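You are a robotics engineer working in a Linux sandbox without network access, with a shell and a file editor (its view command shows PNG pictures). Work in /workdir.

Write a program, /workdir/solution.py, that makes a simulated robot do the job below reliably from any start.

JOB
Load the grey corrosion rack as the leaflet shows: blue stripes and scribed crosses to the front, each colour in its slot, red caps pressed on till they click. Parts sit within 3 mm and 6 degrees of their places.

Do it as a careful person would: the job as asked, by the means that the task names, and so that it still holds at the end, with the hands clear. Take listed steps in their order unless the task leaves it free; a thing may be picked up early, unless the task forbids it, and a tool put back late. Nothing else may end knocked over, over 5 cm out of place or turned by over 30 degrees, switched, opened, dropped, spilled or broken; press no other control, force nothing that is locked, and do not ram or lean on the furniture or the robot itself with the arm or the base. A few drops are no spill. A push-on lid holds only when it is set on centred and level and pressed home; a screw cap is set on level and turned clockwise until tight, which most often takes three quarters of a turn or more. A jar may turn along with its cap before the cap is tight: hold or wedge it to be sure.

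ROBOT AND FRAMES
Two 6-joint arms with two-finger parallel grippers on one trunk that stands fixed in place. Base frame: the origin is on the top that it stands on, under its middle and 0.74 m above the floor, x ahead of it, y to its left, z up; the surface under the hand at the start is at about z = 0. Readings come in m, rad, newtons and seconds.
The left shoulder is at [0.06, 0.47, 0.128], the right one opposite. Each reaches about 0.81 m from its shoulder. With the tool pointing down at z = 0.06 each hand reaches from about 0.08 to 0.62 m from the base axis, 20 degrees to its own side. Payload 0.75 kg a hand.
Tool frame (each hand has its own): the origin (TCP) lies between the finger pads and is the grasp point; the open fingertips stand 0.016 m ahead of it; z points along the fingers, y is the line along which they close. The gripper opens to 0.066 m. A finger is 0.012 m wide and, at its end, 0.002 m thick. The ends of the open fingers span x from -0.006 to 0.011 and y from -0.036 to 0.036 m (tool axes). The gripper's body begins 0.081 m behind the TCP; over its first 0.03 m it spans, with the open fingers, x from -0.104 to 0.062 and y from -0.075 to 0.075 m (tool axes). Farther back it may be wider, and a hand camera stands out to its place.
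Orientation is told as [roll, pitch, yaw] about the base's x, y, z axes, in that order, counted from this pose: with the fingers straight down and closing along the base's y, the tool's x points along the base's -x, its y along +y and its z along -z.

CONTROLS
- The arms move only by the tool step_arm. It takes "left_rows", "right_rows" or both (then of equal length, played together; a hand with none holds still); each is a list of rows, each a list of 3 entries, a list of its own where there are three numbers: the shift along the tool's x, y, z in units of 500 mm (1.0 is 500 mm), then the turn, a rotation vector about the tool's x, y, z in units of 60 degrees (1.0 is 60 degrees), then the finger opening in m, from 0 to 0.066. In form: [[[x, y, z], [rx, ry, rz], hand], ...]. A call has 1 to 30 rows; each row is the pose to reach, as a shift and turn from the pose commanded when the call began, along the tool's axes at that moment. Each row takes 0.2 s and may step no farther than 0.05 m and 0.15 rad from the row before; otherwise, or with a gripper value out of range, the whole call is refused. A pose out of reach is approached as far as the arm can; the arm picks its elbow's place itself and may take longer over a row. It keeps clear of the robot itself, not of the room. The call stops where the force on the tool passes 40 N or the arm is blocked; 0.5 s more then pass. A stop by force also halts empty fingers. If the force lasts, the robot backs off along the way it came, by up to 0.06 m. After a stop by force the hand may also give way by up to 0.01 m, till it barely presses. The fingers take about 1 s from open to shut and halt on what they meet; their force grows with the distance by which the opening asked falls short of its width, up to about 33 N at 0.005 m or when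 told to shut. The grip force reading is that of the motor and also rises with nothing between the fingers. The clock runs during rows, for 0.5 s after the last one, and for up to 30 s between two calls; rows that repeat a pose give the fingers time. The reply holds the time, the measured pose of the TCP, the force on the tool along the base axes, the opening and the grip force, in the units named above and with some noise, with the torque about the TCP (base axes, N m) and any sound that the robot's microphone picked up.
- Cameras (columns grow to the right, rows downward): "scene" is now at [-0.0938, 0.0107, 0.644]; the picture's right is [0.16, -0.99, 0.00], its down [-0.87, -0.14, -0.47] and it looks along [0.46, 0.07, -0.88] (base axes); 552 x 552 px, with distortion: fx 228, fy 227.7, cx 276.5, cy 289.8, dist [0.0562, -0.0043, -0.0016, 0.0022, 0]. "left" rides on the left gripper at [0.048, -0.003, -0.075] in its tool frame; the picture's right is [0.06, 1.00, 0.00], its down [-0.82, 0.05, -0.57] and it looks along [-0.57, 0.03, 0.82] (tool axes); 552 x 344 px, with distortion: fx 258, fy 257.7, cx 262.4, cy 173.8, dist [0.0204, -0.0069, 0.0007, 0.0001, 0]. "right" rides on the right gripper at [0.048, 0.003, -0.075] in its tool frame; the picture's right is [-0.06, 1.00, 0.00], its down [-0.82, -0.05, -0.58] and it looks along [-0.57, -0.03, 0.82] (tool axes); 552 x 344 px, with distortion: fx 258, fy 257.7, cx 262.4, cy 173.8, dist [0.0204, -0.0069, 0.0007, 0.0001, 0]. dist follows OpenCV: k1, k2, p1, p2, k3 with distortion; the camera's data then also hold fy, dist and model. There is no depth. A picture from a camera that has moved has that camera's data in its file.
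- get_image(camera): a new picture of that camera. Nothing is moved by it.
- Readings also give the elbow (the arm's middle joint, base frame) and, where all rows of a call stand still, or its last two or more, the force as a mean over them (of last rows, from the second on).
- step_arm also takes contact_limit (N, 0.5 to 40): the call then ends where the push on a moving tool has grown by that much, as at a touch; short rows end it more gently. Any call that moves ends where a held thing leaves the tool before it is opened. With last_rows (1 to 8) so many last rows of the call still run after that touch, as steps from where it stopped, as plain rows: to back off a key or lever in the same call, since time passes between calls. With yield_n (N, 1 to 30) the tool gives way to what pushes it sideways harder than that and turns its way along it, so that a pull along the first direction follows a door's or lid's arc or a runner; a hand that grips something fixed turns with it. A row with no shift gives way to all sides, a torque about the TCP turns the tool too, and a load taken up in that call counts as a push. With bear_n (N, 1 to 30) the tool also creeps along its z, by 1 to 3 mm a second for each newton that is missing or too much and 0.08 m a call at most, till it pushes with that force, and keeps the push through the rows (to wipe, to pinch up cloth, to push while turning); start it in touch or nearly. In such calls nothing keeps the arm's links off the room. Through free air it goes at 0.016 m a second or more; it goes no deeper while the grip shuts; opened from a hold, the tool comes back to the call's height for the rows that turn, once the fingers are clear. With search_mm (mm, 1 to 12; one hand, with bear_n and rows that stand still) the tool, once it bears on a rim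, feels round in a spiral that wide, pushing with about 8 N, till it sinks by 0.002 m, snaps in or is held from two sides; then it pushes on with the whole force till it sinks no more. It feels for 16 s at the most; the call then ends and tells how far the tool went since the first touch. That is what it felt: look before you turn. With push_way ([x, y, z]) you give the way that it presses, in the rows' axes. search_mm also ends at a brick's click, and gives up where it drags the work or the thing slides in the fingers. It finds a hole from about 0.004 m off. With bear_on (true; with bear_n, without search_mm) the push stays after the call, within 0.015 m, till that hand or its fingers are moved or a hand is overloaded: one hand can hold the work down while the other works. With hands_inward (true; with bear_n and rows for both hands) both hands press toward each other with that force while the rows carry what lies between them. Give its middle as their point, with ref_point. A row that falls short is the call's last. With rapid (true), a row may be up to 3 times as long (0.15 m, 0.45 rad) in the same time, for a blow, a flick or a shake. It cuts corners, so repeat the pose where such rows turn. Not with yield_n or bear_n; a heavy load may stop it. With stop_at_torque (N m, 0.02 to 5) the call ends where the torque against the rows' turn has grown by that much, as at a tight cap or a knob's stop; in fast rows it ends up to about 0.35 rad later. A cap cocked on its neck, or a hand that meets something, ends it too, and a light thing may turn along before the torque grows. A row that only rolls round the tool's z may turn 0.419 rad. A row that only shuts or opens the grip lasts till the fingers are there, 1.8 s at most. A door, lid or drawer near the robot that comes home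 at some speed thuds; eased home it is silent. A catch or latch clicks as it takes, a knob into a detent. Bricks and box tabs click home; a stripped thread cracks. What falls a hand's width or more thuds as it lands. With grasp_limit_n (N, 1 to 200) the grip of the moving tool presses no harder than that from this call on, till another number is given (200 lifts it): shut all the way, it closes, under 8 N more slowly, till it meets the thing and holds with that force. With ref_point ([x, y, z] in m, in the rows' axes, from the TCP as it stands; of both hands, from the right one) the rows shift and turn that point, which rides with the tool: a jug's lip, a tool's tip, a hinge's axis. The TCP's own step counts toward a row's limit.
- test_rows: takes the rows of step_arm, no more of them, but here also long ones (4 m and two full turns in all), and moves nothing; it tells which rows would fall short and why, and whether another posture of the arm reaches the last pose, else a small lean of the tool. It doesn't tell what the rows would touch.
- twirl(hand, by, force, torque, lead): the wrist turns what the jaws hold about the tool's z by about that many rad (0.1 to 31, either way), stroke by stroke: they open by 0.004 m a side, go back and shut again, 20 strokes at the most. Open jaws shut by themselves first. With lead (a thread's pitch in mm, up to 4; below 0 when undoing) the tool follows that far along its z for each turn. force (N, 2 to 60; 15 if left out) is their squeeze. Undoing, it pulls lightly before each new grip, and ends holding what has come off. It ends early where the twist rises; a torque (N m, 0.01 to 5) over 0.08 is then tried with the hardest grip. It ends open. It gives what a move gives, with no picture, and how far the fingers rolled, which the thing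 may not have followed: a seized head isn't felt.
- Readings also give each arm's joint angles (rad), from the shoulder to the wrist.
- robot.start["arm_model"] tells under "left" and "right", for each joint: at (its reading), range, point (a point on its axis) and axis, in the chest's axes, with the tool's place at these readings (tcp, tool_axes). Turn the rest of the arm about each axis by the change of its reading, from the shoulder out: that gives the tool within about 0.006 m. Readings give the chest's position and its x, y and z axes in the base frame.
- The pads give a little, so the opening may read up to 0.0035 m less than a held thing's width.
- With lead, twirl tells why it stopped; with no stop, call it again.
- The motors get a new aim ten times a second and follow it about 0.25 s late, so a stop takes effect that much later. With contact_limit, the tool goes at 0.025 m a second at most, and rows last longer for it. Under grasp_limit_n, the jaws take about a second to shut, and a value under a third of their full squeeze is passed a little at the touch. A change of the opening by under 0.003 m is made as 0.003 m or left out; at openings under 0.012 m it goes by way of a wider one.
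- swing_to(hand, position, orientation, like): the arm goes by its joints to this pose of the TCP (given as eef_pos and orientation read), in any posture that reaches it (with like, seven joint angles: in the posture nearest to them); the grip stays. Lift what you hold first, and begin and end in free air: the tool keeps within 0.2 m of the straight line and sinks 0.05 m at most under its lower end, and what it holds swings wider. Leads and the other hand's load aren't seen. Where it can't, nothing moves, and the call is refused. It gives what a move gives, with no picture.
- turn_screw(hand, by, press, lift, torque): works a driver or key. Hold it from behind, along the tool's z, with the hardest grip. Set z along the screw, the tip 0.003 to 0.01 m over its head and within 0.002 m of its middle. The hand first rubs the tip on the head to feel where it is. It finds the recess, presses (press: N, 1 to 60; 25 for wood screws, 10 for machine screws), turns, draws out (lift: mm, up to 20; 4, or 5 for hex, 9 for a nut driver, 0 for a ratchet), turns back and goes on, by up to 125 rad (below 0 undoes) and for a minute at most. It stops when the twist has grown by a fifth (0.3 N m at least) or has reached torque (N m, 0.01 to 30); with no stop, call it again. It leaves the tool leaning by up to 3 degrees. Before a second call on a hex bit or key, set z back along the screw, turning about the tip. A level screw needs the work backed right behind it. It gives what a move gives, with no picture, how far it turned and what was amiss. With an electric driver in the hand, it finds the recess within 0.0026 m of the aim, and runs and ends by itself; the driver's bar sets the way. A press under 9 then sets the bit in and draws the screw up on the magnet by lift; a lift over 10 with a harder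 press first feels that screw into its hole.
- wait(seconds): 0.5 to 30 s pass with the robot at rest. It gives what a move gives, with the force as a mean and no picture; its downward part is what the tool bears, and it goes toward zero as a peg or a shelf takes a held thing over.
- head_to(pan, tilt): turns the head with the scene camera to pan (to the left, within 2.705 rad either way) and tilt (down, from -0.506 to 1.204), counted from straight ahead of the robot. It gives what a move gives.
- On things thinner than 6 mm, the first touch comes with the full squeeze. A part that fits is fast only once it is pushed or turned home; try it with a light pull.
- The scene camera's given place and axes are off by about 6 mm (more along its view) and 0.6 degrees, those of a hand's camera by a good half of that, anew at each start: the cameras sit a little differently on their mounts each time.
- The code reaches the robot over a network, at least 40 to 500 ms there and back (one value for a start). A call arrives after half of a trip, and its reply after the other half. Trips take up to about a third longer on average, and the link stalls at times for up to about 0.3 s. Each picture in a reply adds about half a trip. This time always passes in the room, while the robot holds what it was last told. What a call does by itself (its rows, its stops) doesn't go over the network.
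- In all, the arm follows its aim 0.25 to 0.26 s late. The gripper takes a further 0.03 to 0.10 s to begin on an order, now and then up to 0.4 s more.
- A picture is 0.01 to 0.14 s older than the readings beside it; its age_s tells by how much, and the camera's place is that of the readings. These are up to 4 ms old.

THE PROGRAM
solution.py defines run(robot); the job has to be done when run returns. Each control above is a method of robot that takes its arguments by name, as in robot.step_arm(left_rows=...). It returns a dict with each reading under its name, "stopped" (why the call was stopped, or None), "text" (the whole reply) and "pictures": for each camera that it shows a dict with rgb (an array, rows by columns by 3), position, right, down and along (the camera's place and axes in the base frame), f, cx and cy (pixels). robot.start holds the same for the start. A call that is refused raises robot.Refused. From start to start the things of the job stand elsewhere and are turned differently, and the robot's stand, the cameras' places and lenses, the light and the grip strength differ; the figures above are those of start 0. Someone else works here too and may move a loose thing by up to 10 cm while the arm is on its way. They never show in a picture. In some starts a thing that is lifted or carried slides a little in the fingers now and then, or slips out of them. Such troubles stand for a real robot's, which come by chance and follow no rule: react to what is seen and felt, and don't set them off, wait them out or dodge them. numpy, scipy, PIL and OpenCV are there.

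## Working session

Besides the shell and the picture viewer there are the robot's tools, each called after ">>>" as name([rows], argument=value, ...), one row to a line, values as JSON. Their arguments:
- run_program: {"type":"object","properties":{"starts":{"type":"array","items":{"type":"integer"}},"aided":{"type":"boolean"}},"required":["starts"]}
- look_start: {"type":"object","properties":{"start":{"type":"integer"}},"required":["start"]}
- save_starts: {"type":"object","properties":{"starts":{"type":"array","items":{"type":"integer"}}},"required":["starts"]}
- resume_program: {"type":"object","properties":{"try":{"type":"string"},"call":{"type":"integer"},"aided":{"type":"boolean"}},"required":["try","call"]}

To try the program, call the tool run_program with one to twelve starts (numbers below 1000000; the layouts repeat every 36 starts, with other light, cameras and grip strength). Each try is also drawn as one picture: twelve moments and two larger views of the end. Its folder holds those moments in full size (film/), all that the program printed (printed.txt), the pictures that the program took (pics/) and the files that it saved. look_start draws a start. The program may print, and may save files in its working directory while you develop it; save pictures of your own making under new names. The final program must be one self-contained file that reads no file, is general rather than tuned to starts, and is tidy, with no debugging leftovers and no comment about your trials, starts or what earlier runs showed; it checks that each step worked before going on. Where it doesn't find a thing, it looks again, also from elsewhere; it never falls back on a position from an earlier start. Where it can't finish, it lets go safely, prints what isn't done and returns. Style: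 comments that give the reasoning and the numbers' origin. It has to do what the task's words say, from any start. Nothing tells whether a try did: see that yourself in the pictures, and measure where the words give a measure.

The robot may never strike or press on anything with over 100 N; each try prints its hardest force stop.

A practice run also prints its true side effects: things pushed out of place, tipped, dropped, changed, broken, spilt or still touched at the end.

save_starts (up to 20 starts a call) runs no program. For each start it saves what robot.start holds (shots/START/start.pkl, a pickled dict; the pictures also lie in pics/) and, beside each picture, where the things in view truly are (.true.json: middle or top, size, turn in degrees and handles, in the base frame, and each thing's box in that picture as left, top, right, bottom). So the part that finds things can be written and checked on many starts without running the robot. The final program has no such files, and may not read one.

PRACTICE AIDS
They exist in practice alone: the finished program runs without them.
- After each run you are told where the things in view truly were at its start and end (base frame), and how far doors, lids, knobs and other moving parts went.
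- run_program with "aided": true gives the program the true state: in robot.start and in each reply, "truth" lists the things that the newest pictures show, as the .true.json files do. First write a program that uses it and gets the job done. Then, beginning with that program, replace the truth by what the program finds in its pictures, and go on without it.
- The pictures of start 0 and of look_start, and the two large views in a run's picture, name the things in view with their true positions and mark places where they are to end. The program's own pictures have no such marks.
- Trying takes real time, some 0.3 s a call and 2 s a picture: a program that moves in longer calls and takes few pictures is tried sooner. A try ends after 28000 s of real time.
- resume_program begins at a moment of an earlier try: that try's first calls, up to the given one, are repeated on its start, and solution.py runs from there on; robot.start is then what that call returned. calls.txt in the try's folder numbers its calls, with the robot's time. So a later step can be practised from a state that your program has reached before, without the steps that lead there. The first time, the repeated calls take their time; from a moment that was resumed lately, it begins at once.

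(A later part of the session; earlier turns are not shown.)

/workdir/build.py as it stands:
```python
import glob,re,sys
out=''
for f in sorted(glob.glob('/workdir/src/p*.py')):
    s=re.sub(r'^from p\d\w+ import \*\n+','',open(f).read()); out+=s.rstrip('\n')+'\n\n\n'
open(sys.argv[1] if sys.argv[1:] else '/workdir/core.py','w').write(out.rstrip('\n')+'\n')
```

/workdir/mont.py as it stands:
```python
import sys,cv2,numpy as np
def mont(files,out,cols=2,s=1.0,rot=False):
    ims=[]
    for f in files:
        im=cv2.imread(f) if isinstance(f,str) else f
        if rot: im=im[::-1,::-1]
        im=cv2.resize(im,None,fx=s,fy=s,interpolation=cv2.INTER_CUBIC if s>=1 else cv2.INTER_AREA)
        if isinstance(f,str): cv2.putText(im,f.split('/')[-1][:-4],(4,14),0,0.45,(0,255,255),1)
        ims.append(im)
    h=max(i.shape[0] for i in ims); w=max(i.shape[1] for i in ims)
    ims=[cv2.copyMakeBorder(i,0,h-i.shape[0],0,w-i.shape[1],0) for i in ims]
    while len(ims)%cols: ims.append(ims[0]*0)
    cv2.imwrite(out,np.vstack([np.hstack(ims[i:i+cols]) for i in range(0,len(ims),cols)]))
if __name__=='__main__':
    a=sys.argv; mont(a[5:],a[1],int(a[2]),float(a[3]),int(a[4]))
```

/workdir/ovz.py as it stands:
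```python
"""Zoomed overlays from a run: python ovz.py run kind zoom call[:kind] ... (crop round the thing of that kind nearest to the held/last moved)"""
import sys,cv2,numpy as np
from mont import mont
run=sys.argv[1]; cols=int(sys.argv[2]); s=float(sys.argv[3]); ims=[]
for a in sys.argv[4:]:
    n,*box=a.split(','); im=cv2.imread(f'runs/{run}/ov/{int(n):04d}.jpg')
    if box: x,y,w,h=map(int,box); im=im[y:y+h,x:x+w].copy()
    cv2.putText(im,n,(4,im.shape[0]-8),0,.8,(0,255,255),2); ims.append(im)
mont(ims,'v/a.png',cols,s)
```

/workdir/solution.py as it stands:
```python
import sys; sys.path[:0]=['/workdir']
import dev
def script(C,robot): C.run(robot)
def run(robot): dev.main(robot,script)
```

```bash
cd /workdir && cat src/p8*
```

```text
from p7_bench import *


# ----------------------------------------------------------------------------------------------
# Handling one part
# ----------------------------------------------------------------------------------------------

def feet(thing):
    """The points of a held thing that have to meet their place, in the tool frame."""
    half = {BAR: PEG_Y, PANEL: 25}.get(thing.kind, 0) * MM
    return apply(thing.local, [(0, half, 0), (0, -half, 0)])


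class Fitter(Bench):

    # ---- taking ------------------------------------------------------------------------------

    def pick(self, plan):
        arm, thing, grasp, station = plan.arm, plan.thing, plan.grasp, plan.pick
        tool = lambda: thing.T @ station.place.local @ inv(grasp.local)
        back, planned = at(z=-APPROACH), tool()
        arm.fingers(grasp.opening)
        self.travel(arm, arm.solve(tool() @ back, station.q))
        view = self.view(arm)
        self.update(view)
        if not self.look_again(view, thing):
            self.lose(thing.carrier if thing.seat in self.sources else thing)
            raise Trouble(f"the {thing} is not where it was")
        if exceeds(difference(planned, tool()), 6, 15):
            raise Trouble(f"the {thing} lies otherwise than it seemed")
        arm.line(tool() @ at(z=-0.03), step=0.02, rest=False)
        arm.settle(tool(), [(0, 0, 0.008)], 1.0 * MM, 1.8 * MM)
        if thing.kind is PANEL and not thing.seat:
            # A panel that lies flat is only 2 mm high, so the fingertips have to rest on the top.
            arm.line(shifted(tool(), -UP * 6 * MM), 2 * MM)
        arm.fingers(0.0, grasp_limit_n=grasp.grip.force)
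        if not arm.grips(grasp.grip.width * MM):
            found = arm.gap
            arm.fingers(grasp.opening)
            arm.line(arm.T @ back)
            self.lose(thing)
            raise Trouble(f"the fingers closed to {found / MM:.0f} mm on the {thing}")
        # The pads centre the thing between them and turn it flat against them.
        local = inv(arm.T) @ thing.T @ station.place.local
        off = difference(STANDING, local @ inv(grasp.local)) * (1, 0, 1, 0, 1, 0)
        out = way_out(thing.T, station.place.depth) * (station.place.depth + HOVER)
        thing.put(arm.T @ nudged(STANDING, off) @ grasp.local, arm)
        arm.held, arm.grasp, arm.load = thing, grasp, MASS.get(thing.kind, 0.0)
        arm.line(shifted(arm.T, out), step=0.008, rest=False)

    def look_again(self, view, thing):
        """Measure a thing just before it is taken."""
        if thing.kind is PANEL and thing.seat:
            self.confirm([view], self.stand if thing.carrier is self.stand else self.rack, 6 * MM)
            return self.in_seat([view], thing) > FOUND
        if not self.confirm([view], thing, 10 * MM):
            return False
        fit([view], [thing], self.things, at(*thing.middle), spread((3, 3, 0.7), (0.3, 0.3, 5)), (2, 1.5))
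        return True

    def in_seat(self, views, thing):
        """Measure how a seated thing stands, within the play that its seat leaves it."""
        shift, turn = {BAR: (0.4, 0.15), PANEL: (1.0, (0.7, 2, 0.7))}.get(thing.kind, (0.4, (1, 1, 0.01)))
        home = thing.T
        return fit(views, [thing], self.things, home @ at(z=thing.seat.home.depth / 2), spread(shift, turn), expected=home)[0]

    # ---- putting -----------------------------------------------------------------------------

    def tie(self, views, base):
        """Correct the cameras on this thing, or on what carries it; returns the first one's change."""
        own = views[0].T
        while base and base.carrier:
            base = base.carrier
        if base:
            if not (self.confirm(views, base, 0) or self.confirm(views, base, 0.03)):
                self.lose(base)
                raise Trouble(f"the {base} is not where it was")
            for view in views:
                self.align(view, base, spread(0.7, 0.15))
        return views[0].T @ inv(own)

    def stereo(self, arm, seat):
        """Pictures from the working hand and the watching one."""
        views = [self.view(arm), self.view(self.other(arm))]
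        return views, self.tie(views, seat.carrier)

    def measure_held(self, arm, seat, slides):
        """Find the seat and the held thing anew. The thing may have slid (by about so many mm) or
        swung between the pads, but that has to show clearly. Returns whether it has."""
        views, correction = self.stereo(arm, seat)
        if seat.carrier and seat.carrier.seat:
            self.in_seat(views, seat.carrier)
        thing, frame = arm.held, correction @ arm.T
        expected = frame @ thing.local
        results = [(FOUND - 0.1, False, expected)]
        for k, (slide, swing) in enumerate([(0, 0)] + list(product((0, *slides), (0, 8, -8, 18, -18)))):
            thing.T = frame @ pose(rot_y(swing * DEG)) @ inv(frame) @ expected @ at(z=-slide * MM)
            share = fit(views, [thing], self.things, frame, spread((3, 0.5, 3), (0.7, 4, 0.7)),
                        (6, 4, 3, 2, 1.5, 1.5)[2 * (k == 0):], expected)[0]
            moved = exceeds(difference(expected, thing.T), 4, 5)
            results.append((share - 0.08 * moved, moved, thing.T))
            share, moved, thing.T = max(results, key=lambda result: result[0])
            if k > 0 and share > FOUND + 0.1 and not moved:
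                break
        return moved

    def insert(self, arm, seat, place):
        """Lower the held thing into the seat. Whether it went in shows in how far it sank."""
        thing, depth = arm.held, place.depth

        def goal(height, aside=(0, 0, 0)):
            T = seat.pose(place.local)
            return shifted(T, way_out(T, depth) * height + aside) @ inv(thing.local)

        def height():
            T = seat.pose(place.local)
            return (thing.T[:3, 3] - T[:3, 3]) @ way_out(T, depth)

        planned = goal(0)
        tolerance = {FUNNEL: 1.2, CAP: 0.5}.get(thing.kind, 0.7) * MM if depth else 2 * MM
        # Aiming 9 mm into the mouth presses with about 10 N if the thing sits on the rim instead.
        probe = max(depth - 9 * MM, -2 * MM)
        entered = depth - min(0.55 * depth, 4 * MM) if depth else 3 * MM
        asides = [(0, 0), (0, 0), (0, 1), (0, -1), (1, 0), (-1, 0)]
        for aside in np.c_[asides, np.zeros(len(asides))] * 1.3 * MM:
            self.measure_held(arm, seat, (5, 10, -5))
            if exceeds(difference(planned, goal(0)), 8, 7):
                raise Trouble(f"the {thing} has slid in the fingers")
            middle = feet(thing).mean(0)
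            arm.settle(goal(depth + 5.5 * MM, aside), feet(thing), tolerance, 2.5 * MM)
            arm.line(goal(probe, aside), 3 * MM, middle)
            if height() < entered:
                if probe > 0:
                    arm.line(goal(0, aside), 5 * MM, middle)
                # A thing that sat on the rim may have been pushed up between the pads instead.
                if height() < max(3 * MM, 0.25 * depth) and (
                        not self.measure_held(arm, seat, (-5, -10))
                        or not exceeds(difference(seat.pose(place.local), thing.T), 3.5, 10)):
                    return
            T = seat.pose(place.local)
            arm.line(shifted(arm.T, way_out(T, depth) * (depth + 10 * MM - min(height(), depth))), 5 * MM)
        raise Trouble(f"the {thing} does not go into its seat")

    def let_go(self, arm, seat, place):
        thing = arm.held
        arm.relax()
        arm.fingers(arm.grasp.opening)
        arm.held, arm.load = None, 0.0
        if place.depth:
            thing.put(seat.pose(place.local if seat in self.sources else None), seat.carrier, seat)
        else:
            thing.put(seat.pose(place.local), seat.carrier)
        thing.doubt = 0.5 * MM if place.depth else 3 * MM
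        arm.line(arm.T @ at(z=-APPROACH), rest=False)

    def watch(self, arm, point, busy, ways):
        """The other hand looks on from the side, which the working hand's camera cannot do."""
        points = point + np.array(list(product((-0.012, 0.012), (-0.012, 0.012), (0.012, 0.03))))
        other = self.other(arm)
        if self.face(other, points, (0.25, 0.31), 35, ways, busy, stay=1.5):
            return True
        self.park(other)
        return False

    def carry_out(self, plan):
        arm, thing, seat, place = plan.arm, plan.thing, plan.seat, plan.put.place
        T = seat.pose(place.local)
        mouth = T[:3, 3] + way_out(T, place.depth) * place.depth
        busy = [q for station in (plan.pick, plan.put) if station for q in ladder(arm, station.q)[::-3]]
        across = heading(arm.true_pose(plan.put.q)[:3, 1])
        ways = [heading(T[:3, 0])] if thing.kind is PANEL else [across, across + np.pi]
        watching = self.watch(arm, mouth, busy + [plan.put.q], ways)
        if plan.pick:
            self.pick(plan)
        T = seat.pose(place.local)
        hover = shifted(T, way_out(T, place.depth) * (place.depth + HOVER)) @ inv(thing.local)
        self.travel(arm, arm.solve(hover, plan.put.q))
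        if not watching:
            self.watch(arm, mouth, [plan.put.q], ways)
        arm.clicked = False
        self.insert(arm, seat, place)
        released = thing.T
        self.let_go(arm, seat, place)
        released, thing.clicked = inv(thing.T) @ released, arm.clicked
        if place.depth:
            self.verify(thing, self.stereo(arm, seat)[0], released)

    def sits(self, views, thing, guesses):
        """Measure a thing in its seat, starting from each of these poses relative to its home.
        Returns the share of edges found, whether it is askew, and its pose."""
        home, results = thing.T, []
        turn = {BAR: (1, 0.5, 1), PANEL: (3, 4, 2)}.get(thing.kind, (4, 4, 0.01))
        for guess in guesses:
            thing.T = start = home @ guess
            share = fit(views, [thing], self.things, start @ at(z=thing.seat.home.depth), spread(2.5, turn))[0]
            if max(coverage(view, thing, self.things) for view in views) < 0.25:
                share = 0.0
            # The job allows 3 mm and 6 degrees; the measurement is good to about a fifth of that.
            askew = exceeds(difference(home @ at(*thing.shape.middle), thing.T @ at(*thing.shape.middle)), 2.6, 5)
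            results.append((share - 0.08 * askew, askew, thing.T))
        thing.T = home
        return max(results, key=lambda result: result[0])

    def verify(self, thing, views, released=STANDING):
        """See that a thing is home in its seat; in doubt, look again from other sides."""
        results, closer = [], self.close_views(thing)
        while views[0]:
            results.append(self.sits(views, thing, [STANDING, released]))
            share, askew, _ = results[-1]
            if share > FOUND and not askew:
                return
            if sum(share > FOUND and askew for share, askew, _ in results) > 1:
                break
            views = [next(closer, None)]
            if views[0]:
                self.tie(views, thing.carrier)
        share, askew, T = max(results, key=lambda result: result[0])
        if share < FOUND - 0.15:
            self.drop(thing)
            raise Trouble(f"the {thing} is not in its seat")
        if askew:
            thing.T, thing.askew = T, True
            raise Trouble(f"the {thing} is not home in its seat")

    # ---- pressing a cap home -----------------------------------------------------------------

    def press(self, cap):
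        """Push on the cap with the shut fingertips till it clicks. The hand slants along its own
        arm's plane, since the wrist gives way sideways far more than in that plane."""
        top = lambda: apply(cap.T, (0, 0, 21 * MM))
        options = []
        for arm, tilt in product(self.arms, range(0, 60, 5)):
            R = tool_pose(top(), heading(top() - shoulder(arm.hand)), tilt * DEG)[:3, :3]
            tip = np.array([PAD_MIDDLE_X + min(tilt, 5) * MM, 0, FINGERTIP_Z])
            options += [(strain(q) + (tilt / 20) ** 2, arm, R, tip, q)
                        for q in arm.solutions(pose(R, top() + UP * HOVER - R @ tip))]
        if not options:
            raise Trouble("no hand reaches the cap")
        _, arm, R, tip, q = min(options, key=lambda option: option[0])
        self.watch(arm, top() - UP * 0.03, ladder(arm, q)[::-3] + [q], heading(R[:, 1]) + np.array([0, np.pi]))
        self.travel(arm, q)
        self.in_seat(self.stereo(arm, cap.seat)[0], cap.carrier)
        arm.fingers(0.0, grasp_limit_n=200)
        arm.settle(pose(R, top() + UP * 4 * MM - R @ tip), [tip], 1.0 * MM, 2.5 * MM)
        arm.line(pose(R, top() - UP * 2 * MM - R @ tip), 3 * MM, tip)
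        # The springs of the joints give the force: their aims lead by torque over stiffness.
        touch, spot, arm.clicked = arm.q, apply(arm.T, tip), False
        J = jacobian(arm.hand, touch)
        J[:3] += np.cross(J[3:].T, R @ tip).T
        rest, drift, last = touch - arm.lag(touch)[0], np.zeros(6), arm.aim
        for force in (10, 16, 22, 27, 32):
            aim = rest + J[:3].T @ (-force * UP) / STIFFNESS - drift
            arm.send(list(np.linspace(last, aim, 4)[1:]))
            cap.clicked = arm.clicked
            if cap.clicked:
                break
            drift += np.linalg.lstsq(J, np.r_[(apply(arm.T, tip) - spot) * (1, 1, 0), vector_of(arm.T[:3, :3] @ R.T)], rcond=None)[0]
            last = aim
        arm.send(list(np.linspace(arm.aim, rest, 4)[1:]))
        arm.line(shifted(arm.T, UP * HOVER), rest=False)
        cap.clicked = arm.clicked
        if not cap.clicked:
            raise Trouble("the cap did not click")
```

```bash
cd /workdir && cat src/p9*; cat dev.py; cat res.py; cat smoke.py
```

```text
from p8_job import *


# ----------------------------------------------------------------------------------------------
# The job
# ----------------------------------------------------------------------------------------------

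# The leaflet's steps 7 and 8, from the left as the robot sees it.
ROWS = {"rear": ("yellow", "green", "black", "red"), "front": ("black", "red", "yellow", "green")}
# A plan that is not easy is compared with going by way of another seat, an awkward one also with
# setting the part down in between; the second move counts as a detour.
EASY, AWKWARD, DETOUR = 5.0, 10.0, 3.0
ATTEMPTS = 10           # moves and mishaps for one seat before it is given up


class Job(Fitter):
    def __init__(self, robot):
        super().__init__(robot)
        self.seats, self.attempts = {}, Counter()

    def occupant(self, seat):
        return next((thing for thing in self.things if thing.seat is seat), None)

    def done(self, seat):
        thing = self.occupant(seat)
        return (bool(thing) and thing.colour == seat.colour and not thing.askew
                and (thing.clicked or thing.kind is not CAP))

    def steps(self):
        """The leaflet's steps with their seats, as far as these are there yet. A step begins at the
        seat farthest from the parts, so that the nearer ones can serve as relays."""
        def kept(carrier, name, make):
            return self.seats.setdefault((carrier, name), make)

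        def far_first(seats, supply):
            return sorted(seats, key=lambda seat: -np.linalg.norm(seat.pose()[:2, 3] - supply.middle[:2]))

        def on(seats, make):
            return [kept(thing, "top", make(thing)) for thing in map(self.occupant, seats) if thing]

        rack = self.rack
        rods = far_first(kept(rack, "rods", [socket(ROD, rack, xy, RACK_TOP, 48.7) for xy in ROD_SEATS]), self.tray)
        tubes = far_first(kept(rack, "tubes", [socket(TUBE, rack, xy, RACK_TOP, 50.8) for xy in TUBE_SEATS]), self.tray)
        bars = kept(rack, "bars", [socket(BAR, rack, (x, 0), RACK_TOP, 51.8) for x in (REAR_BAR_X, FRONT_BAR_X)])
        steps = {"rods": rods, "caps": on(rods, cap_seat), "tubes": tubes,
                 "funnels": on(tubes, funnel_seat), "bars": bars}
        for (row, colours), bar in zip(ROWS.items(), map(self.occupant, bars)):
            slots = kept(bar, row, [slot(bar, *place) for place in zip(SLOT_Y, colours)]) if bar else []
            steps[f"panels of the {row} row"] = far_first(slots, self.stand)
        return steps

    def all_seats(self):
        return [seat for step in self.steps().values() for seat in step]

    # ---- deciding ----------------------------------------------------------------------------

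    def spots(self, thing):
        """Free places on the rack and the table where the thing can rest, the nearest first."""
        kind, room = thing.kind, Room([t for t in self.obstacles() if t is not thing], -1.0)
        rests = kind.rests[kind is ROD:] if kind is not PANEL else []
        found = []
        for x, y in product(np.arange(0.16, 0.55, 0.04), np.arange(-0.4, 0.41, 0.04)):
            carrier, level = support(self.things, np.array([x, y, 0]))
            for rest, yaw in product(rests, range(0, 360, 45)):
                if yaw == 0 or not kind.turned or rest[2, 2] < 0.9:
                    T = at(x, y, level, yaw * DEG) @ at(*-apply(rest, kind.shape.middle)[:2]) @ rest
                    if room.gap(apply(T, kind.skin) + UP * 0.02 * bool(carrier), 0.015) > 0.014 and (
                            not carrier or support(self.things, T[:3, 3] + (T[:3, 3] - (x, y, 0)))[0] is carrier):
                        cost = np.hypot(*(self.rack.middle - (x, y, 0))[:2]) + 0.3 * np.hypot(*(thing.middle - (x, y, 0))[:2])
                        found.append((cost + 0.1 * (rest[2, 2] < 0.9), Seat(kind, carrier, inv(carrier.T) @ T if carrier else T, 0)))
        # Mixing the order a little gives a wide choice of places and turns among the first ones.
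        costs = [cost for cost, _ in found] + np.random.default_rng(0).uniform(0, 0.25, len(found))
        return [found[k][1] for k in np.argsort(costs)[:200]]

    def relays(self, thing, later=(), loose=True):
        """Places where the thing can wait for another grasp or the other hand."""
        yield from (seat for seat in (*later, *self.sources) if seat.kind is thing.kind and not self.occupant(seat))
        yield from self.spots(thing) if loose else []

    def choose(self, seat, earlier, later):
        """The next move towards filling the seat."""
        free = [t for t in self.all(seat.kind) if t.seat not in earlier and not any(o.carrier is t for o in self.things)]
        free = [t for t in free if t.seat is seat] or free
        for thing in [self.rack] + [self.stand] * (seat.kind is PANEL and self.stand in self.things) + free:
            if thing.doubt > 2 * MM and not isinstance(thing.carrier, Arm) and not self.inspect(thing):
                self.lose(thing.carrier if thing.seat in self.sources else thing)
                raise Trouble(f"the {thing} is not where it was")
        free = [t for t in free if t.colour == seat.colour]
        held = [arm.held for arm in self.arms if arm.held]
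        options = [Moves(self.arms, thing, self.obstacles()) for thing in held or free if thing in free]
        best, limit = None, HARDEST
        for moves in options:
            undoing = DETOUR * (moves.thing.seat in later and self.done(moves.thing.seat))
            plan = moves.plan(seat, limit - undoing)
            if plan:
                best, limit = plan, plan.cost + undoing
        for moves in options if limit > EASY else ():
            patience = 30       # how many more places are tried once one has been found to work
            for relay in self.relays(moves.thing, later, limit > AWKWARD) if moves.can_take() else ():
                first = moves.plan(relay, limit - DETOUR)
                second = first and moves.plan(seat, limit - DETOUR - first.cost, relay)
                if second:
                    best, limit = first, first.cost + second.cost + DETOUR
                patience -= bool(best)
                if limit < EASY + DETOUR and best.seat is not seat or not patience:
                    break
        best = best or (self.plan_aside(held[0], later) if held else self.plan_clearing(free))
        if not best:
            raise Trouble(f"no hand can bring a {seat.kind.name} to its seat")
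        return best

    def plan_aside(self, thing, later=(), away_from=None):
        """A move that gets the thing out of the hand, or out of the way of another; or None."""
        moves, relays = Moves(self.arms, thing, self.obstacles()), list(self.relays(thing, later))
        if away_from:
            relays = [relay for relay in relays if relay.carrier is not self.rack
                      and np.linalg.norm(relay.pose()[:2, 3] - away_from.middle[:2]) > 0.11]
        plans = (moves.plan(relay, limit) for limit in (EASY, AWKWARD, HARDEST) for relay in relays)
        return next(filter(None, plans), None) if moves.can_take() else None

    def plan_clearing(self, things):
        """A move that takes away a part which keeps the hands from one of these things; or None."""
        loose = [t for t in self.things if t.kind in GRIPS and (not t.seat or t.seat in self.sources)]
        for thing in things:
            for other in sorted(loose, key=lambda t: np.linalg.norm(t.middle - thing.middle)):
                if other is not thing and np.linalg.norm(other.middle - thing.middle) < other.shape.radius + 0.12:
                    rest = [t for t in self.obstacles() if t is not other]
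                    plan = Moves(self.arms, thing, rest).can_take() and self.plan_aside(other, away_from=thing)
                    if plan:
                        return plan
        return None

    # ---- doing -------------------------------------------------------------------------------

    def advance(self, seat, earlier, later):
        thing = self.occupant(seat)
        if thing and thing.kind is CAP and not thing.askew:
            return self.press(thing)
        if thing and thing.colour != seat.colour and not any(arm.held for arm in self.arms):
            plan = self.plan_aside(thing)
        else:
            plan = self.choose(seat, earlier, later)
        if not plan:
            raise Trouble(f"the {thing} cannot be moved out of the way")
        try:
            self.carry_out(plan)
        except Trouble:
            plan.thing.failures.append((plan.arm, plan.grasp.local, plan.seat))
            raise

    def recover(self):
        """After a mishap: take stock of the hands, and find whatever has gone astray."""
        for arm in self.arms:
            if not arm.anchored:
                arm.anchor(arm.q)
            thing = arm.held
            if thing:
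                arm.fingers(0.0)
                if not arm.grips(arm.grasp.grip.width * MM):
                    self.drop(thing)
                    arm.held, arm.load = None, 0.0
        if self.lost:
            self.relocate()

    def review(self):
        """Look over the rack from both sides, in case something was knocked after it went in."""
        corners = apply(self.rack.T, np.array(list(product((-0.08, 0.08), (-0.12, 0.12), [0.09]))))
        self.park()
        for arm in self.arms:
            self.face(arm, corners, (0.3, 0.36), 45, [yaw_of(self.rack.T) - 0.5 * SIDE[arm.hand]])
        views = [self.view(arm) for arm in self.arms]
        self.tie(views, self.rack)
        for seat in filter(self.done, self.all_seats()):
            self.verify(self.occupant(seat), views)

    def load(self):
        """Work at the first seat that is not done yet, till none is left and a last look agrees."""
        mishap = bool(self.lost)
        while True:
            seats = self.all_seats()
            pending = [seat for seat in seats if not self.done(seat) and self.attempts[seat] < ATTEMPTS]
            seat = pending[0] if pending else None
            self.attempts[seat] += 1
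            if self.attempts[seat] > ATTEMPTS:
                raise Trouble("the last look over the rack did not succeed")
            try:
                if mishap:
                    self.recover()
                    mishap = False
                elif seat:
                    k = seats.index(seat)
                    self.advance(seat, seats[:k], [s for s in seats[k + 1:] if s.kind is seat.kind])
                else:
                    return self.review()
            except Trouble as trouble:
                print(f"Trying again, as {trouble}.")
                mishap = True

    def begin(self):
        """Survey the bench; if that fails, once more with the head held otherwise."""
        for tilt in (1.0, 1.1, 0.9):
            try:
                return self.survey(tilt)
            except Trouble as trouble:
                print(f"Looking again, as {trouble}.")
        raise Trouble("the bench could not be surveyed")

    def leave(self):
        """Set down whatever is still held, and take the hands away."""
        for arm in self.arms:
            for _ in range(3):
                try:
                    if not arm.anchored:
                        arm.anchor(arm.q)
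                    if arm.held:
                        self.carry_out(self.plan_aside(arm.held))
                    self.park(arm)
                    break
                except Trouble as trouble:
                    print(f"While leaving, {trouble}.")

    def report(self):
        if not self.things or not self.sources:
            return print("Not done: the whole job.")
        undone = [name for name, seats in self.steps().items() if len(seats) < 2 or not all(map(self.done, seats))]
        print("Not done: " + ", ".join(undone) + "." if undone else "The rack is loaded.")

    def finish(self):
        try:
            self.load()
        except Trouble as trouble:
            print(f"Giving up, as {trouble}.")
        self.leave()
        self.report()


def run(robot):
    job = Job(robot)
    job.begin()
    job.finish()
"""Development harness: call log, trace, overlays, checkpoints, replay."""
import sys,os,pickle,time,traceback,glob,io
os.environ.setdefault('OMP_NUM_THREADS','1'); os.environ.setdefault('OPENBLAS_NUM_THREADS','1')
import numpy as np, cv2
cv2.setNumThreads(1)
np.set_printoptions(precision=1,suppress=True,linewidth=190)
def load_core(path):
    import types
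    m=types.ModuleType('core'); sys.modules['core']=m; exec(compile(open(path).read(),path,'exec'),m.__dict__); return m
def pack(r):
    r=dict(r); r['pictures']={k:{**p,'rgb':cv2.imencode('.png',p['rgb'],[cv2.IMWRITE_PNG_COMPRESSION,1])[1]} for k,p in (r.get('pictures') or {}).items()}; return r
def unpack(r):
    r=dict(r); r['pictures']={k:{**p,'rgb':cv2.imdecode(p['rgb'],1)} for k,p in r['pictures'].items()}; return r
def read_log(d):
    f=open(d+'/log.pkl','rb'); L=[]
    while 1:
        try: L.append(pickle.load(f))
        except Exception: return L
class Logged:
    def __init__(s,robot):
        s.r=robot; s.start=robot.start; s.Refused=robot.Refused; s.f=open('log.pkl','wb'); s.n=0; s.clock=0; s.real={}
        pickle.dump(('start',{},pack(robot.start)),s.f)
    def __getattr__(s,name):
        def call(**k):
            t=time.time(); s.n+=1
            try: r=getattr(s.r,name)(**k)
            except s.Refused as e: pickle.dump((name,k,str(e)),s.f); s.f.flush(); T('REFUSED',name,str(e)[:200]); raise
            a=s.real.setdefault(name,[0,0,0]); a[0]+=1; a[1]+=time.time()-t; a[2]+=r.get('clock',s.clock)-s.clock; s.clock=r.get('clock',s.clock)
            pickle.dump((name,k,pack(r)),s.f); s.f.flush()
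            if r.get('stopped') or r.get('heard'): T('  !!',name,r.get('stopped'),r.get('heard'))
            return r
        return call
class End(BaseException): pass
class Replay:
    class Refused(Exception): pass
    def __init__(s,d,n=0): s.L=read_log(d); s.n=n; s.start=unpack(s.L[0][2]); s.clock=0; s.real={}
    def __getattr__(s,name):
        def call(**k):
            s.n+=1
            if s.n>=len(s.L) or s.L[s.n][0]!=name or s.L[s.n][1].get('camera')!=k.get('camera'): raise End(f'{s.n} wanted {name} {k.get("camera")}')
            r=s.L[s.n][2]
            if isinstance(r,str): raise s.Refused(r)
            s.clock=r.get('clock',s.clock); return unpack(r)
        return call
G={'out':sys.stdout,'robot':None,'views':[],'ov':'ov'}
def T(*a):
    r=G['robot']; print(f'{r.n if r else 0:4d} {r.clock if r else 0:4.0f}',*a,file=G['out'],flush=True)
def kinds(C): return {k.name+str(i):k for i,k in enumerate([C.RACK,C.TRAY,C.STAND,C.LEAFLET,C.BAR,C.ROD,C.CAP,C.TUBE,C.FUNNEL,C.PANEL,C.MOUNTS])}
def save(C,obj,path,robot):
    ids={id(k):n for n,k in kinds(C).items()}; ids.update({id(k.shape):'s'+n for n,k in kinds(C).items()}); ids[id(robot)]='robot'
    class P(pickle.Pickler):
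        def persistent_id(s,o): return ids.get(id(o))
    with open(path,'wb') as f: P(f).dump(obj)
def load(C,path,robot=None):
    K=kinds(C); K.update({'s'+n:k.shape for n,k in list(K.items())}); K['robot']=robot
    class U(pickle.Unpickler):
        def persistent_load(s,i): return K[i]
    return U(open(path,'rb')).load()
def draw(v,things,s=2,rot=None,only=None):
    im=cv2.resize(v.rgb[...,::-1].clip(0,255).astype(np.uint8),None,fx=s,fy=s,interpolation=cv2.INTER_CUBIC)
    for t in (only or things):
        for u in np.round((v.edges_of(t,things)[1]+.5)*s-.5).astype(int): im[u[1]:u[1]+1+(s>2),u[0]:u[0]+1+(s>2)]=(0,255,0)
    return np.ascontiguousarray(im[::-1,::-1]) if (v.height<400 if rot is None else rot) else im
def mmdeg(x): return np.r_[x[:3]*1e3,x[3:]*57.3]
def instrument(C,robot,ck=True,fits=True):
    G['robot']=robot; os.makedirs(G['ov'],exist_ok=True)
    fit0=C.fit
    def fit(views,group,others,frame,*a,**k):
        T0=group[0].T; r=fit0(views,group,others,frame,*a,**k)
        if fits and not G.get('quiet'): T(f'      fit {group[0]} {len(views)}v {r[0]:.2f}',mmdeg(C.difference(frame,group[0].T@C.inv(T0)@frame)))
        return r
    C.fit=fit
    def wrap(cls,name,pre=None,post=None):
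        if not hasattr(cls,name): return
        f=getattr(cls,name)
        def g(*a,**k):
            if pre: pre(*a,**k)
            t=time.process_time()
            try: r=f(*a,**k)
            except Exception as e:
                if post: post(e,time.process_time()-t,*a,**k)
                raise
            if post: post(r,time.process_time()-t,*a,**k)
            return r
        setattr(cls,name,g)
    def q0(*a,**k): G['quiet']=1
    def q1(r,t,v,th,*a,**k): G['quiet']=0; T(f'      recognise {th} {r:.2f}',th.T[:3,3]*1e3,th.T[:3,2])
    wrap(C,'recognise',q0,q1)
    def flush(job,tag):
        for n,v in G['views']:
            im=draw(v,job.things); cv2.putText(im,f'{n} {tag}',(4,22),0,.8,(0,255,255),2); cv2.imwrite(f'{G["ov"]}/{n:04d}.jpg',im,[1,88])
        G['views'].clear()
    G['flush']=flush
    def seen(r,t,job,*a,**k):
        if not isinstance(r,Exception): G['views'].append((robot.n,r))
    wrap(C.Bench,'view',None,seen)
    def chk0(job,*a): chk(job,*a)
    def quiet(name):
        def post(r,t,job,*a,**k):
            T(f'   {name}',*[x for x in a if isinstance(x,C.Thing)],'->',f'{r:.2f}' if isinstance(r,float) else r,f'cpu {t:.1f}'); flush(job,name)
        return post
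    def si(r,t,job,v,th,*a): T(f'   sits {th} {r[0]:.2f} askew {r[1]}',mmdeg(C.difference(th.T@C.at(*th.shape.middle),r[2]@C.at(*th.shape.middle))))
    wrap(C.Job,'sits',None,si)
    for n in ('look_again','measure_held','verify','inspect','find_rack','relocate','review','track_down','try_guesses'): wrap(C.Job,n,None,quiet(n))
    wrap(C.Job,'advance',chk0); wrap(C.Job,'recover',lambda j:(chk0(j),T('RECOVER')))
    def adj(r,t,job,*a):
        T('   adjust rms',np.sqrt((r**2).mean(1)),'rack',job.rack.T[:2,3]*1e3,f'{C.yaw_of(job.rack.T)*57.3:.1f} cpu {t:.1f}')
        for arm in job.arms: T('      ',arm.errors*1e3)
    wrap(C.Bench,'adjust',None,adj)
    def trav(job,arm,*a,**k):
        if job.floor and len(G['views'])and G['views'][-1][1].mount is not None:
            keep=[x for x in G['views'] if x[1].mount is None]; G['views'][:]=[x for x in G['views'] if x[1].mount is not None]; flush(job,'cal'); G['views'][:]=keep
    wrap(C.Bench,'travel',trav)
    def chk(job,*a,**k):
        if ck:
            for arm in job.arms: arm.reply={k:v for k,v in arm.reply.items() if k!='pictures'}
            save(C,(job,a),f'ck{robot.n:04d}.pkl',robot)
    def co(job,p): T('MOVE',describe(C,p))
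    wrap(C.Job,'carry_out',co); wrap(C.Job,'press',lambda j,c:T('PRESS'),quiet('press'))
    wrap(C.Job,'choose',None,lambda r,t,*a:T(f'   choose cpu {t:.1f}',r if isinstance(r,Exception) else ''))
    wrap(C.Job,'survey',None,lambda r,t,job,*a:(chk(job),flush(job,'survey'),T(f'survey cpu {t:.1f}',mmdeg(job.scene_error))))
    def ln(r,t,arm,X,step=0,point=(0,0,0),**k): T('        line',(C.apply(arm.T,point)-C.apply(X,point))*1e3,f'{np.linalg.norm(C.difference(arm.T,X)[3:])*1e3:.0f}mrad gap {arm.gap*1e3:.1f}','' if k.get('rest',1) else '~')
    wrap(C.Arm,'line',None,ln)
    wrap(C.Arm,'fingers',None,lambda r,t,arm,o,**k:T(f'        fingers {o*1e3:.0f} -> {arm.gap*1e3:.1f}'))
def describe(C,p):
    g=p.grasp.local; e=p.put.place.local
    return f'{p.arm.hand} {p.thing} {(p.thing.T[:3,3]*1e3).round()} -> {(p.seat.pose()[:3,3]*1e3).round()} cost {p.cost:.1f} (g{p.grasp.cost:.1f} pick {p.pick.cost if p.pick else 0:.1f} put {p.put.cost:.1f}) slant {np.degrees(np.arccos(np.clip(-g[2,2],-1,1))):.0f} cam {"low" if g[0,2]<0 else "high"} open {p.grasp.opening*1e3:.0f} depth {p.put.place.depth*1e3:.0f} q {p.pick.q if p.pick else 0} {p.put.q}'
def main(robot,script):
    import shutil; shutil.copy('/workdir/core.py','core_used.py')
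    C=load_core('core_used.py'); r=Logged(robot); G['out']=open('trace.txt','w'); instrument(C,r); t=time.time()
    out=sys.stdout
    said=[]
    def pr(*a,**k): T('PRINT',*a); said.append(' '.join(map(str,a)))
    C.print=pr
    try: script(C,r)
    except Exception: T(traceback.format_exc()); print(traceback.format_exc()[-200:])
    import collections; print('; '.join(f'{s[:70]} x{n}' for s,n in list(collections.Counter(said).items())[:10]))
    T(f'done real {time.time()-t:.0f} cpu {time.process_time():.0f}',{k:np.round(v).tolist() for k,v in r.real.items()})
def start_no(): return int(os.getcwd().split('start')[-1])
def resume(C,robot,path,base):
    open('base.txt','w').write(str(base))
    j,a=load(C,path,robot); fresh=C.Job(robot)
    for k,v in vars(fresh).items(): vars(j).setdefault(k,v)
    for arm,f in zip(j.arms,fresh.arms):
        for k,v in vars(f).items(): vars(arm).setdefault(k,v)
    for t in j.things+j.missing:
        for k,v in vars(C.Thing(t.kind,t.local)).items(): vars(t).setdefault(k,v)
        t.failures=[]
    for k in [k for k in j.seats if k[1] in C.ROWS and not any(j.occupant(s) for s in j.seats[k])]: del j.seats[k]
    j.attempts.clear()
    if j.lost: j.recover()
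    j.finish() if hasattr(j,'finish') else (j.load(),j.park())
"""python res.py run call : writes a solution.py that resumes from the checkpoint at that call; python res.py : plain dev wrapper"""
import sys,glob
H="import sys; sys.path[:0]=['/workdir']\nimport dev\n"; F="def run(robot): dev.main(robot,script)\n"
if len(sys.argv)==1: s="def script(C,robot): C.run(robot)\n"
else:
    cks=sorted(int(f[-8:-4]) for f in glob.glob(f'runs/{sys.argv[1]}/ck*.pkl')); n=max(c for c in cks if c<=int(sys.argv[2]))
    import os; base=int(open(f'runs/{sys.argv[1]}/base.txt').read()) if os.path.exists(f'runs/{sys.argv[1]}/base.txt') else 0
    print('resume at call',n+base); s=f"def script(C,robot): dev.resume(C,robot,'/workdir/runs/{sys.argv[1]}/ck{n:04d}.pkl',{n+base})\n"
open('solution.py','w').write(H+s+F)
"""replay a run with the present code and instrumentation till it diverges"""
from dev import *
d=os.path.abspath('runs/'+sys.argv[1]); C=load_core('/workdir/core.py'); os.makedirs('/tmp/smoke',exist_ok=True); os.chdir('/tmp/smoke')
r=Replay(d); G['out']=open('trace.txt','w'); instrument(C,r); C.print=lambda *a:T('PRINT',*a)
try: C.run(r)
except End as e: print('END',e)
```

```bash
cd /workdir && python res.py && python build.py && ls runs | tail -12 && time python smoke.py 019_start4 && tail -40 /tmp/smoke/trace.txt | cut -c1-170; cat tr.sh; cat tpa.sh
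```

```text
017_start1
017_start2
017_start3
018_start0
019_start10
019_start11
019_start4
019_start5
019_start6
019_start7
019_start8
019_start9
END 57 wanted step_arm None
  28   51        [0. 0. 0. 0. 0. 0. 0. 0. 0. 0. 0. 0. 0. 0. 0. 0. 0. 0. 0. 0. 0.]
  50   98       fit rack 1v 0.80 [ 7.3 -4.1  7.   1.3  0.9  0.3]
  50   98    adjust rms [0.5 0.9 0.9 2.  1.2 0.4 1.4 0. ] rack [361.  -99.4] -0.1 cpu 0.3
  50   98        [-20.8   8.   -1.9  72.9  -9.1  34.8   0.    0.5   0.6  -0.5  -2.7   0.1   1.1   4.1   0.7   0.5   2.5   3.5  -0.   -0.1   0.9]
  50   98        [ 20.1   0.9  -4.1 -21.1 -15.3  10.6   0.    0.   -0.1   1.7   0.4  -0.   -0.6  -0.3   0.4   0.9   0.5   1.   -0.    0.1  -0. ]
  50   98       fit rack 1v 0.81 [ 0.  -0.7 -0.9  0.8  0.3 -0.6]
  50   98       fit rack 1v 0.79 [-1.4 -6.   5.9  1.1 -0.1  1.3]
  50   98    adjust rms [0.6 1.  0.9 2.1 0.9 0.4 1.5 0.1 0.3 0.5] rack [ 360.5 -102.1] -0.2 cpu 0.3
  50   98        [-22.6  10.8  -5.3  73.   -9.5  33.9   0.    0.3   0.8  -1.1  -1.9   0.1   1.    4.    1.2   1.    2.4   3.3  -0.   -1.3   1.3]
  50   98        [ 10.    8.7  -4.9 -23.9  -3.5   1.6   0.   -0.7   0.2  -1.9  -2.3  -0.   -1.3   0.8   1.2   9.2  -0.9  -0.2   0.    1.4   0.5]
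  50   98       fit rack 1v 0.78 [ 2.5  3.2 -2.3  0.2  0.4 -0.6]
  50   98       fit rack 1v 0.85 [ 0.2 -0.6  0.7 -0.2 -0.2  1. ]
  50   98       fit rack 1v 0.80 [ 1.7  1.9 -1.3  0.7 -0.2 -0.6]
  50   98       fit rack 1v 0.85 [-0.4  1.4 -0.6 -0.2 -0.6 -1. ]
  50   98    adjust rms [0.6 1.  0.9 2.1 0.9 0.5 1.5 0.6 0.4 0.9 2.8 1.1 2.4 1.8] rack [ 360.1 -102.6] -0.2 cpu 0.4
  50   98        [-23.3  11.2  -5.8  73.   -9.6  33.8   0.    0.3   0.9  -1.2  -1.8   0.1   1.    4.    1.2   1.1   2.4   3.3  -0.   -1.5   1.3]
  50   98        [  8.7   2.5  -4.7 -24.4  -3.3   1.9   0.   -0.1   0.9  -1.5   0.2   0.1  -1.5   1.6   0.9   9.7  -1.5  -0.8   0.    1.5   0.3]
  52  106       fit rack 1v 0.77 [ 0.1 -0.  -0.1  0.   0.   0. ]
  52  106       fit rack 1v 0.80 [ 8.2 -7.3 -0.  -0.5 -0.6  0.1]
  52  106       fit leaflet 1v 0.50 [-4.3  4.9 -0.  -0.  -0.   0.4]
  52  106       recognise tray 0.88 [ 369.6 -426.8    0. ] [-0. -0.  1.]
  52  106       recognise tray 0.41 [306.7 202.9  -0. ] [ 0. -0.  1.]
  52  106       recognise stand 0.90 [282.  248.8  -0.1] [-0.  0.  1.]
  52  106       recognise stand 0.28 [ 237.2 -397.2    0. ] [-0. -0.  1.]
  52  106       recognise stand 0.22 [348.7 610.3  -0. ] [-0. -0.  1.]
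  52  106       recognise bar 1.24 [405.1 311.4   0. ] [-0. -0.  1.]
  52  106       recognise bar 1.21 [519.1 221.6   0. ] [-0. -0.  1.]
  52  106       recognise bar 1.21 [519.1 221.6   0. ] [-0. -0.  1.]
  52  106       recognise funnel 1.67 [ 264.7 -432.9    3.7] [-0.6  0.7  0.3]
  52  106       recognise cap 1.25 [ 285.3 -392.6   17.4] [ 0.7 -0.8 -0. ]
  52  106       recognise cap 1.17 [ 290.6 -350.1   10. ] [-0.  0.  1.]
  52  106       recognise cap 1.17 [ 290.6 -350.1   10. ] [-0.  0.  1.]
  54  115       fit funnel 1v 0.24 [ 0.4 -0.3  0.  -0.  -0.  -2.8]
  54  115       recognise funnel 1.45 [ 202.2 -356.3    0.1] [ 0. -0.  1.]
  56  118       fit funnel 1v 0.77 [-0.2 -0.3  0.1  0.  -0.  -0. ]
  56  118       recognise cap 1.45 [ 294.1 -352.4   10. ] [-0. -0.  1.]
  56  118       fit cap 1v 0.83 [ 0.  0. -0.  0. -0.  0.]
  56  118    inspect funnel -> True cpu 1.2
  56  118 survey cpu 16.8 [ 2.8  3.2  2.8  0.5  0.6 -0.1]
  56  118 RECOVER
#!/bin/bash
# tr.sh run from to [grep -v pattern]
awk -v a=$2 -v b=$3 '$1+0>=a && $1+0<=b && $1 ~ /^[0-9]+$/' runs/$1/trace.txt | grep -v "${4:-XXXX}" | sed -E 's/ +/ /g; s/ cpu [0-9.]+//; s/\[ /[/g' | cut -c1-${5:-170}
#!/bin/bash
cp core.py v/core_tp.py; for k in "$@"; do echo $k; done | CORE=v/core_tp.py xargs -P2 -I{} sh -c 'timeout 280 python tp.py {} || echo {} TIMEOUT' 2>&1
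real	0m17.301s
user	0m17.080s
sys	0m0.131s
```

```bash
cd /workdir && ls runs/019_start4/ov; python ovz.py 019_start4 2 0.7 52 54 56 && echo ok; ./tpa.sh 0 | tail -5
```

```text
0007.jpg
0010.jpg
0013.jpg
0016.jpg
0019.jpg
0022.jpg
0025.jpg
0028.jpg
0032.jpg
0035.jpg
0038.jpg
0041.jpg
0044.jpg
0047.jpg
0050.jpg
0052.jpg
0054.jpg
0056.jpg
ok
0 rR2 rR1 cR4 cR3 tL2 tR0 fL1 fR1 bL3 bL1 pL2 pL1 pL1 pL2 pL0 pL0 pL1 pL1 cpu 28
```

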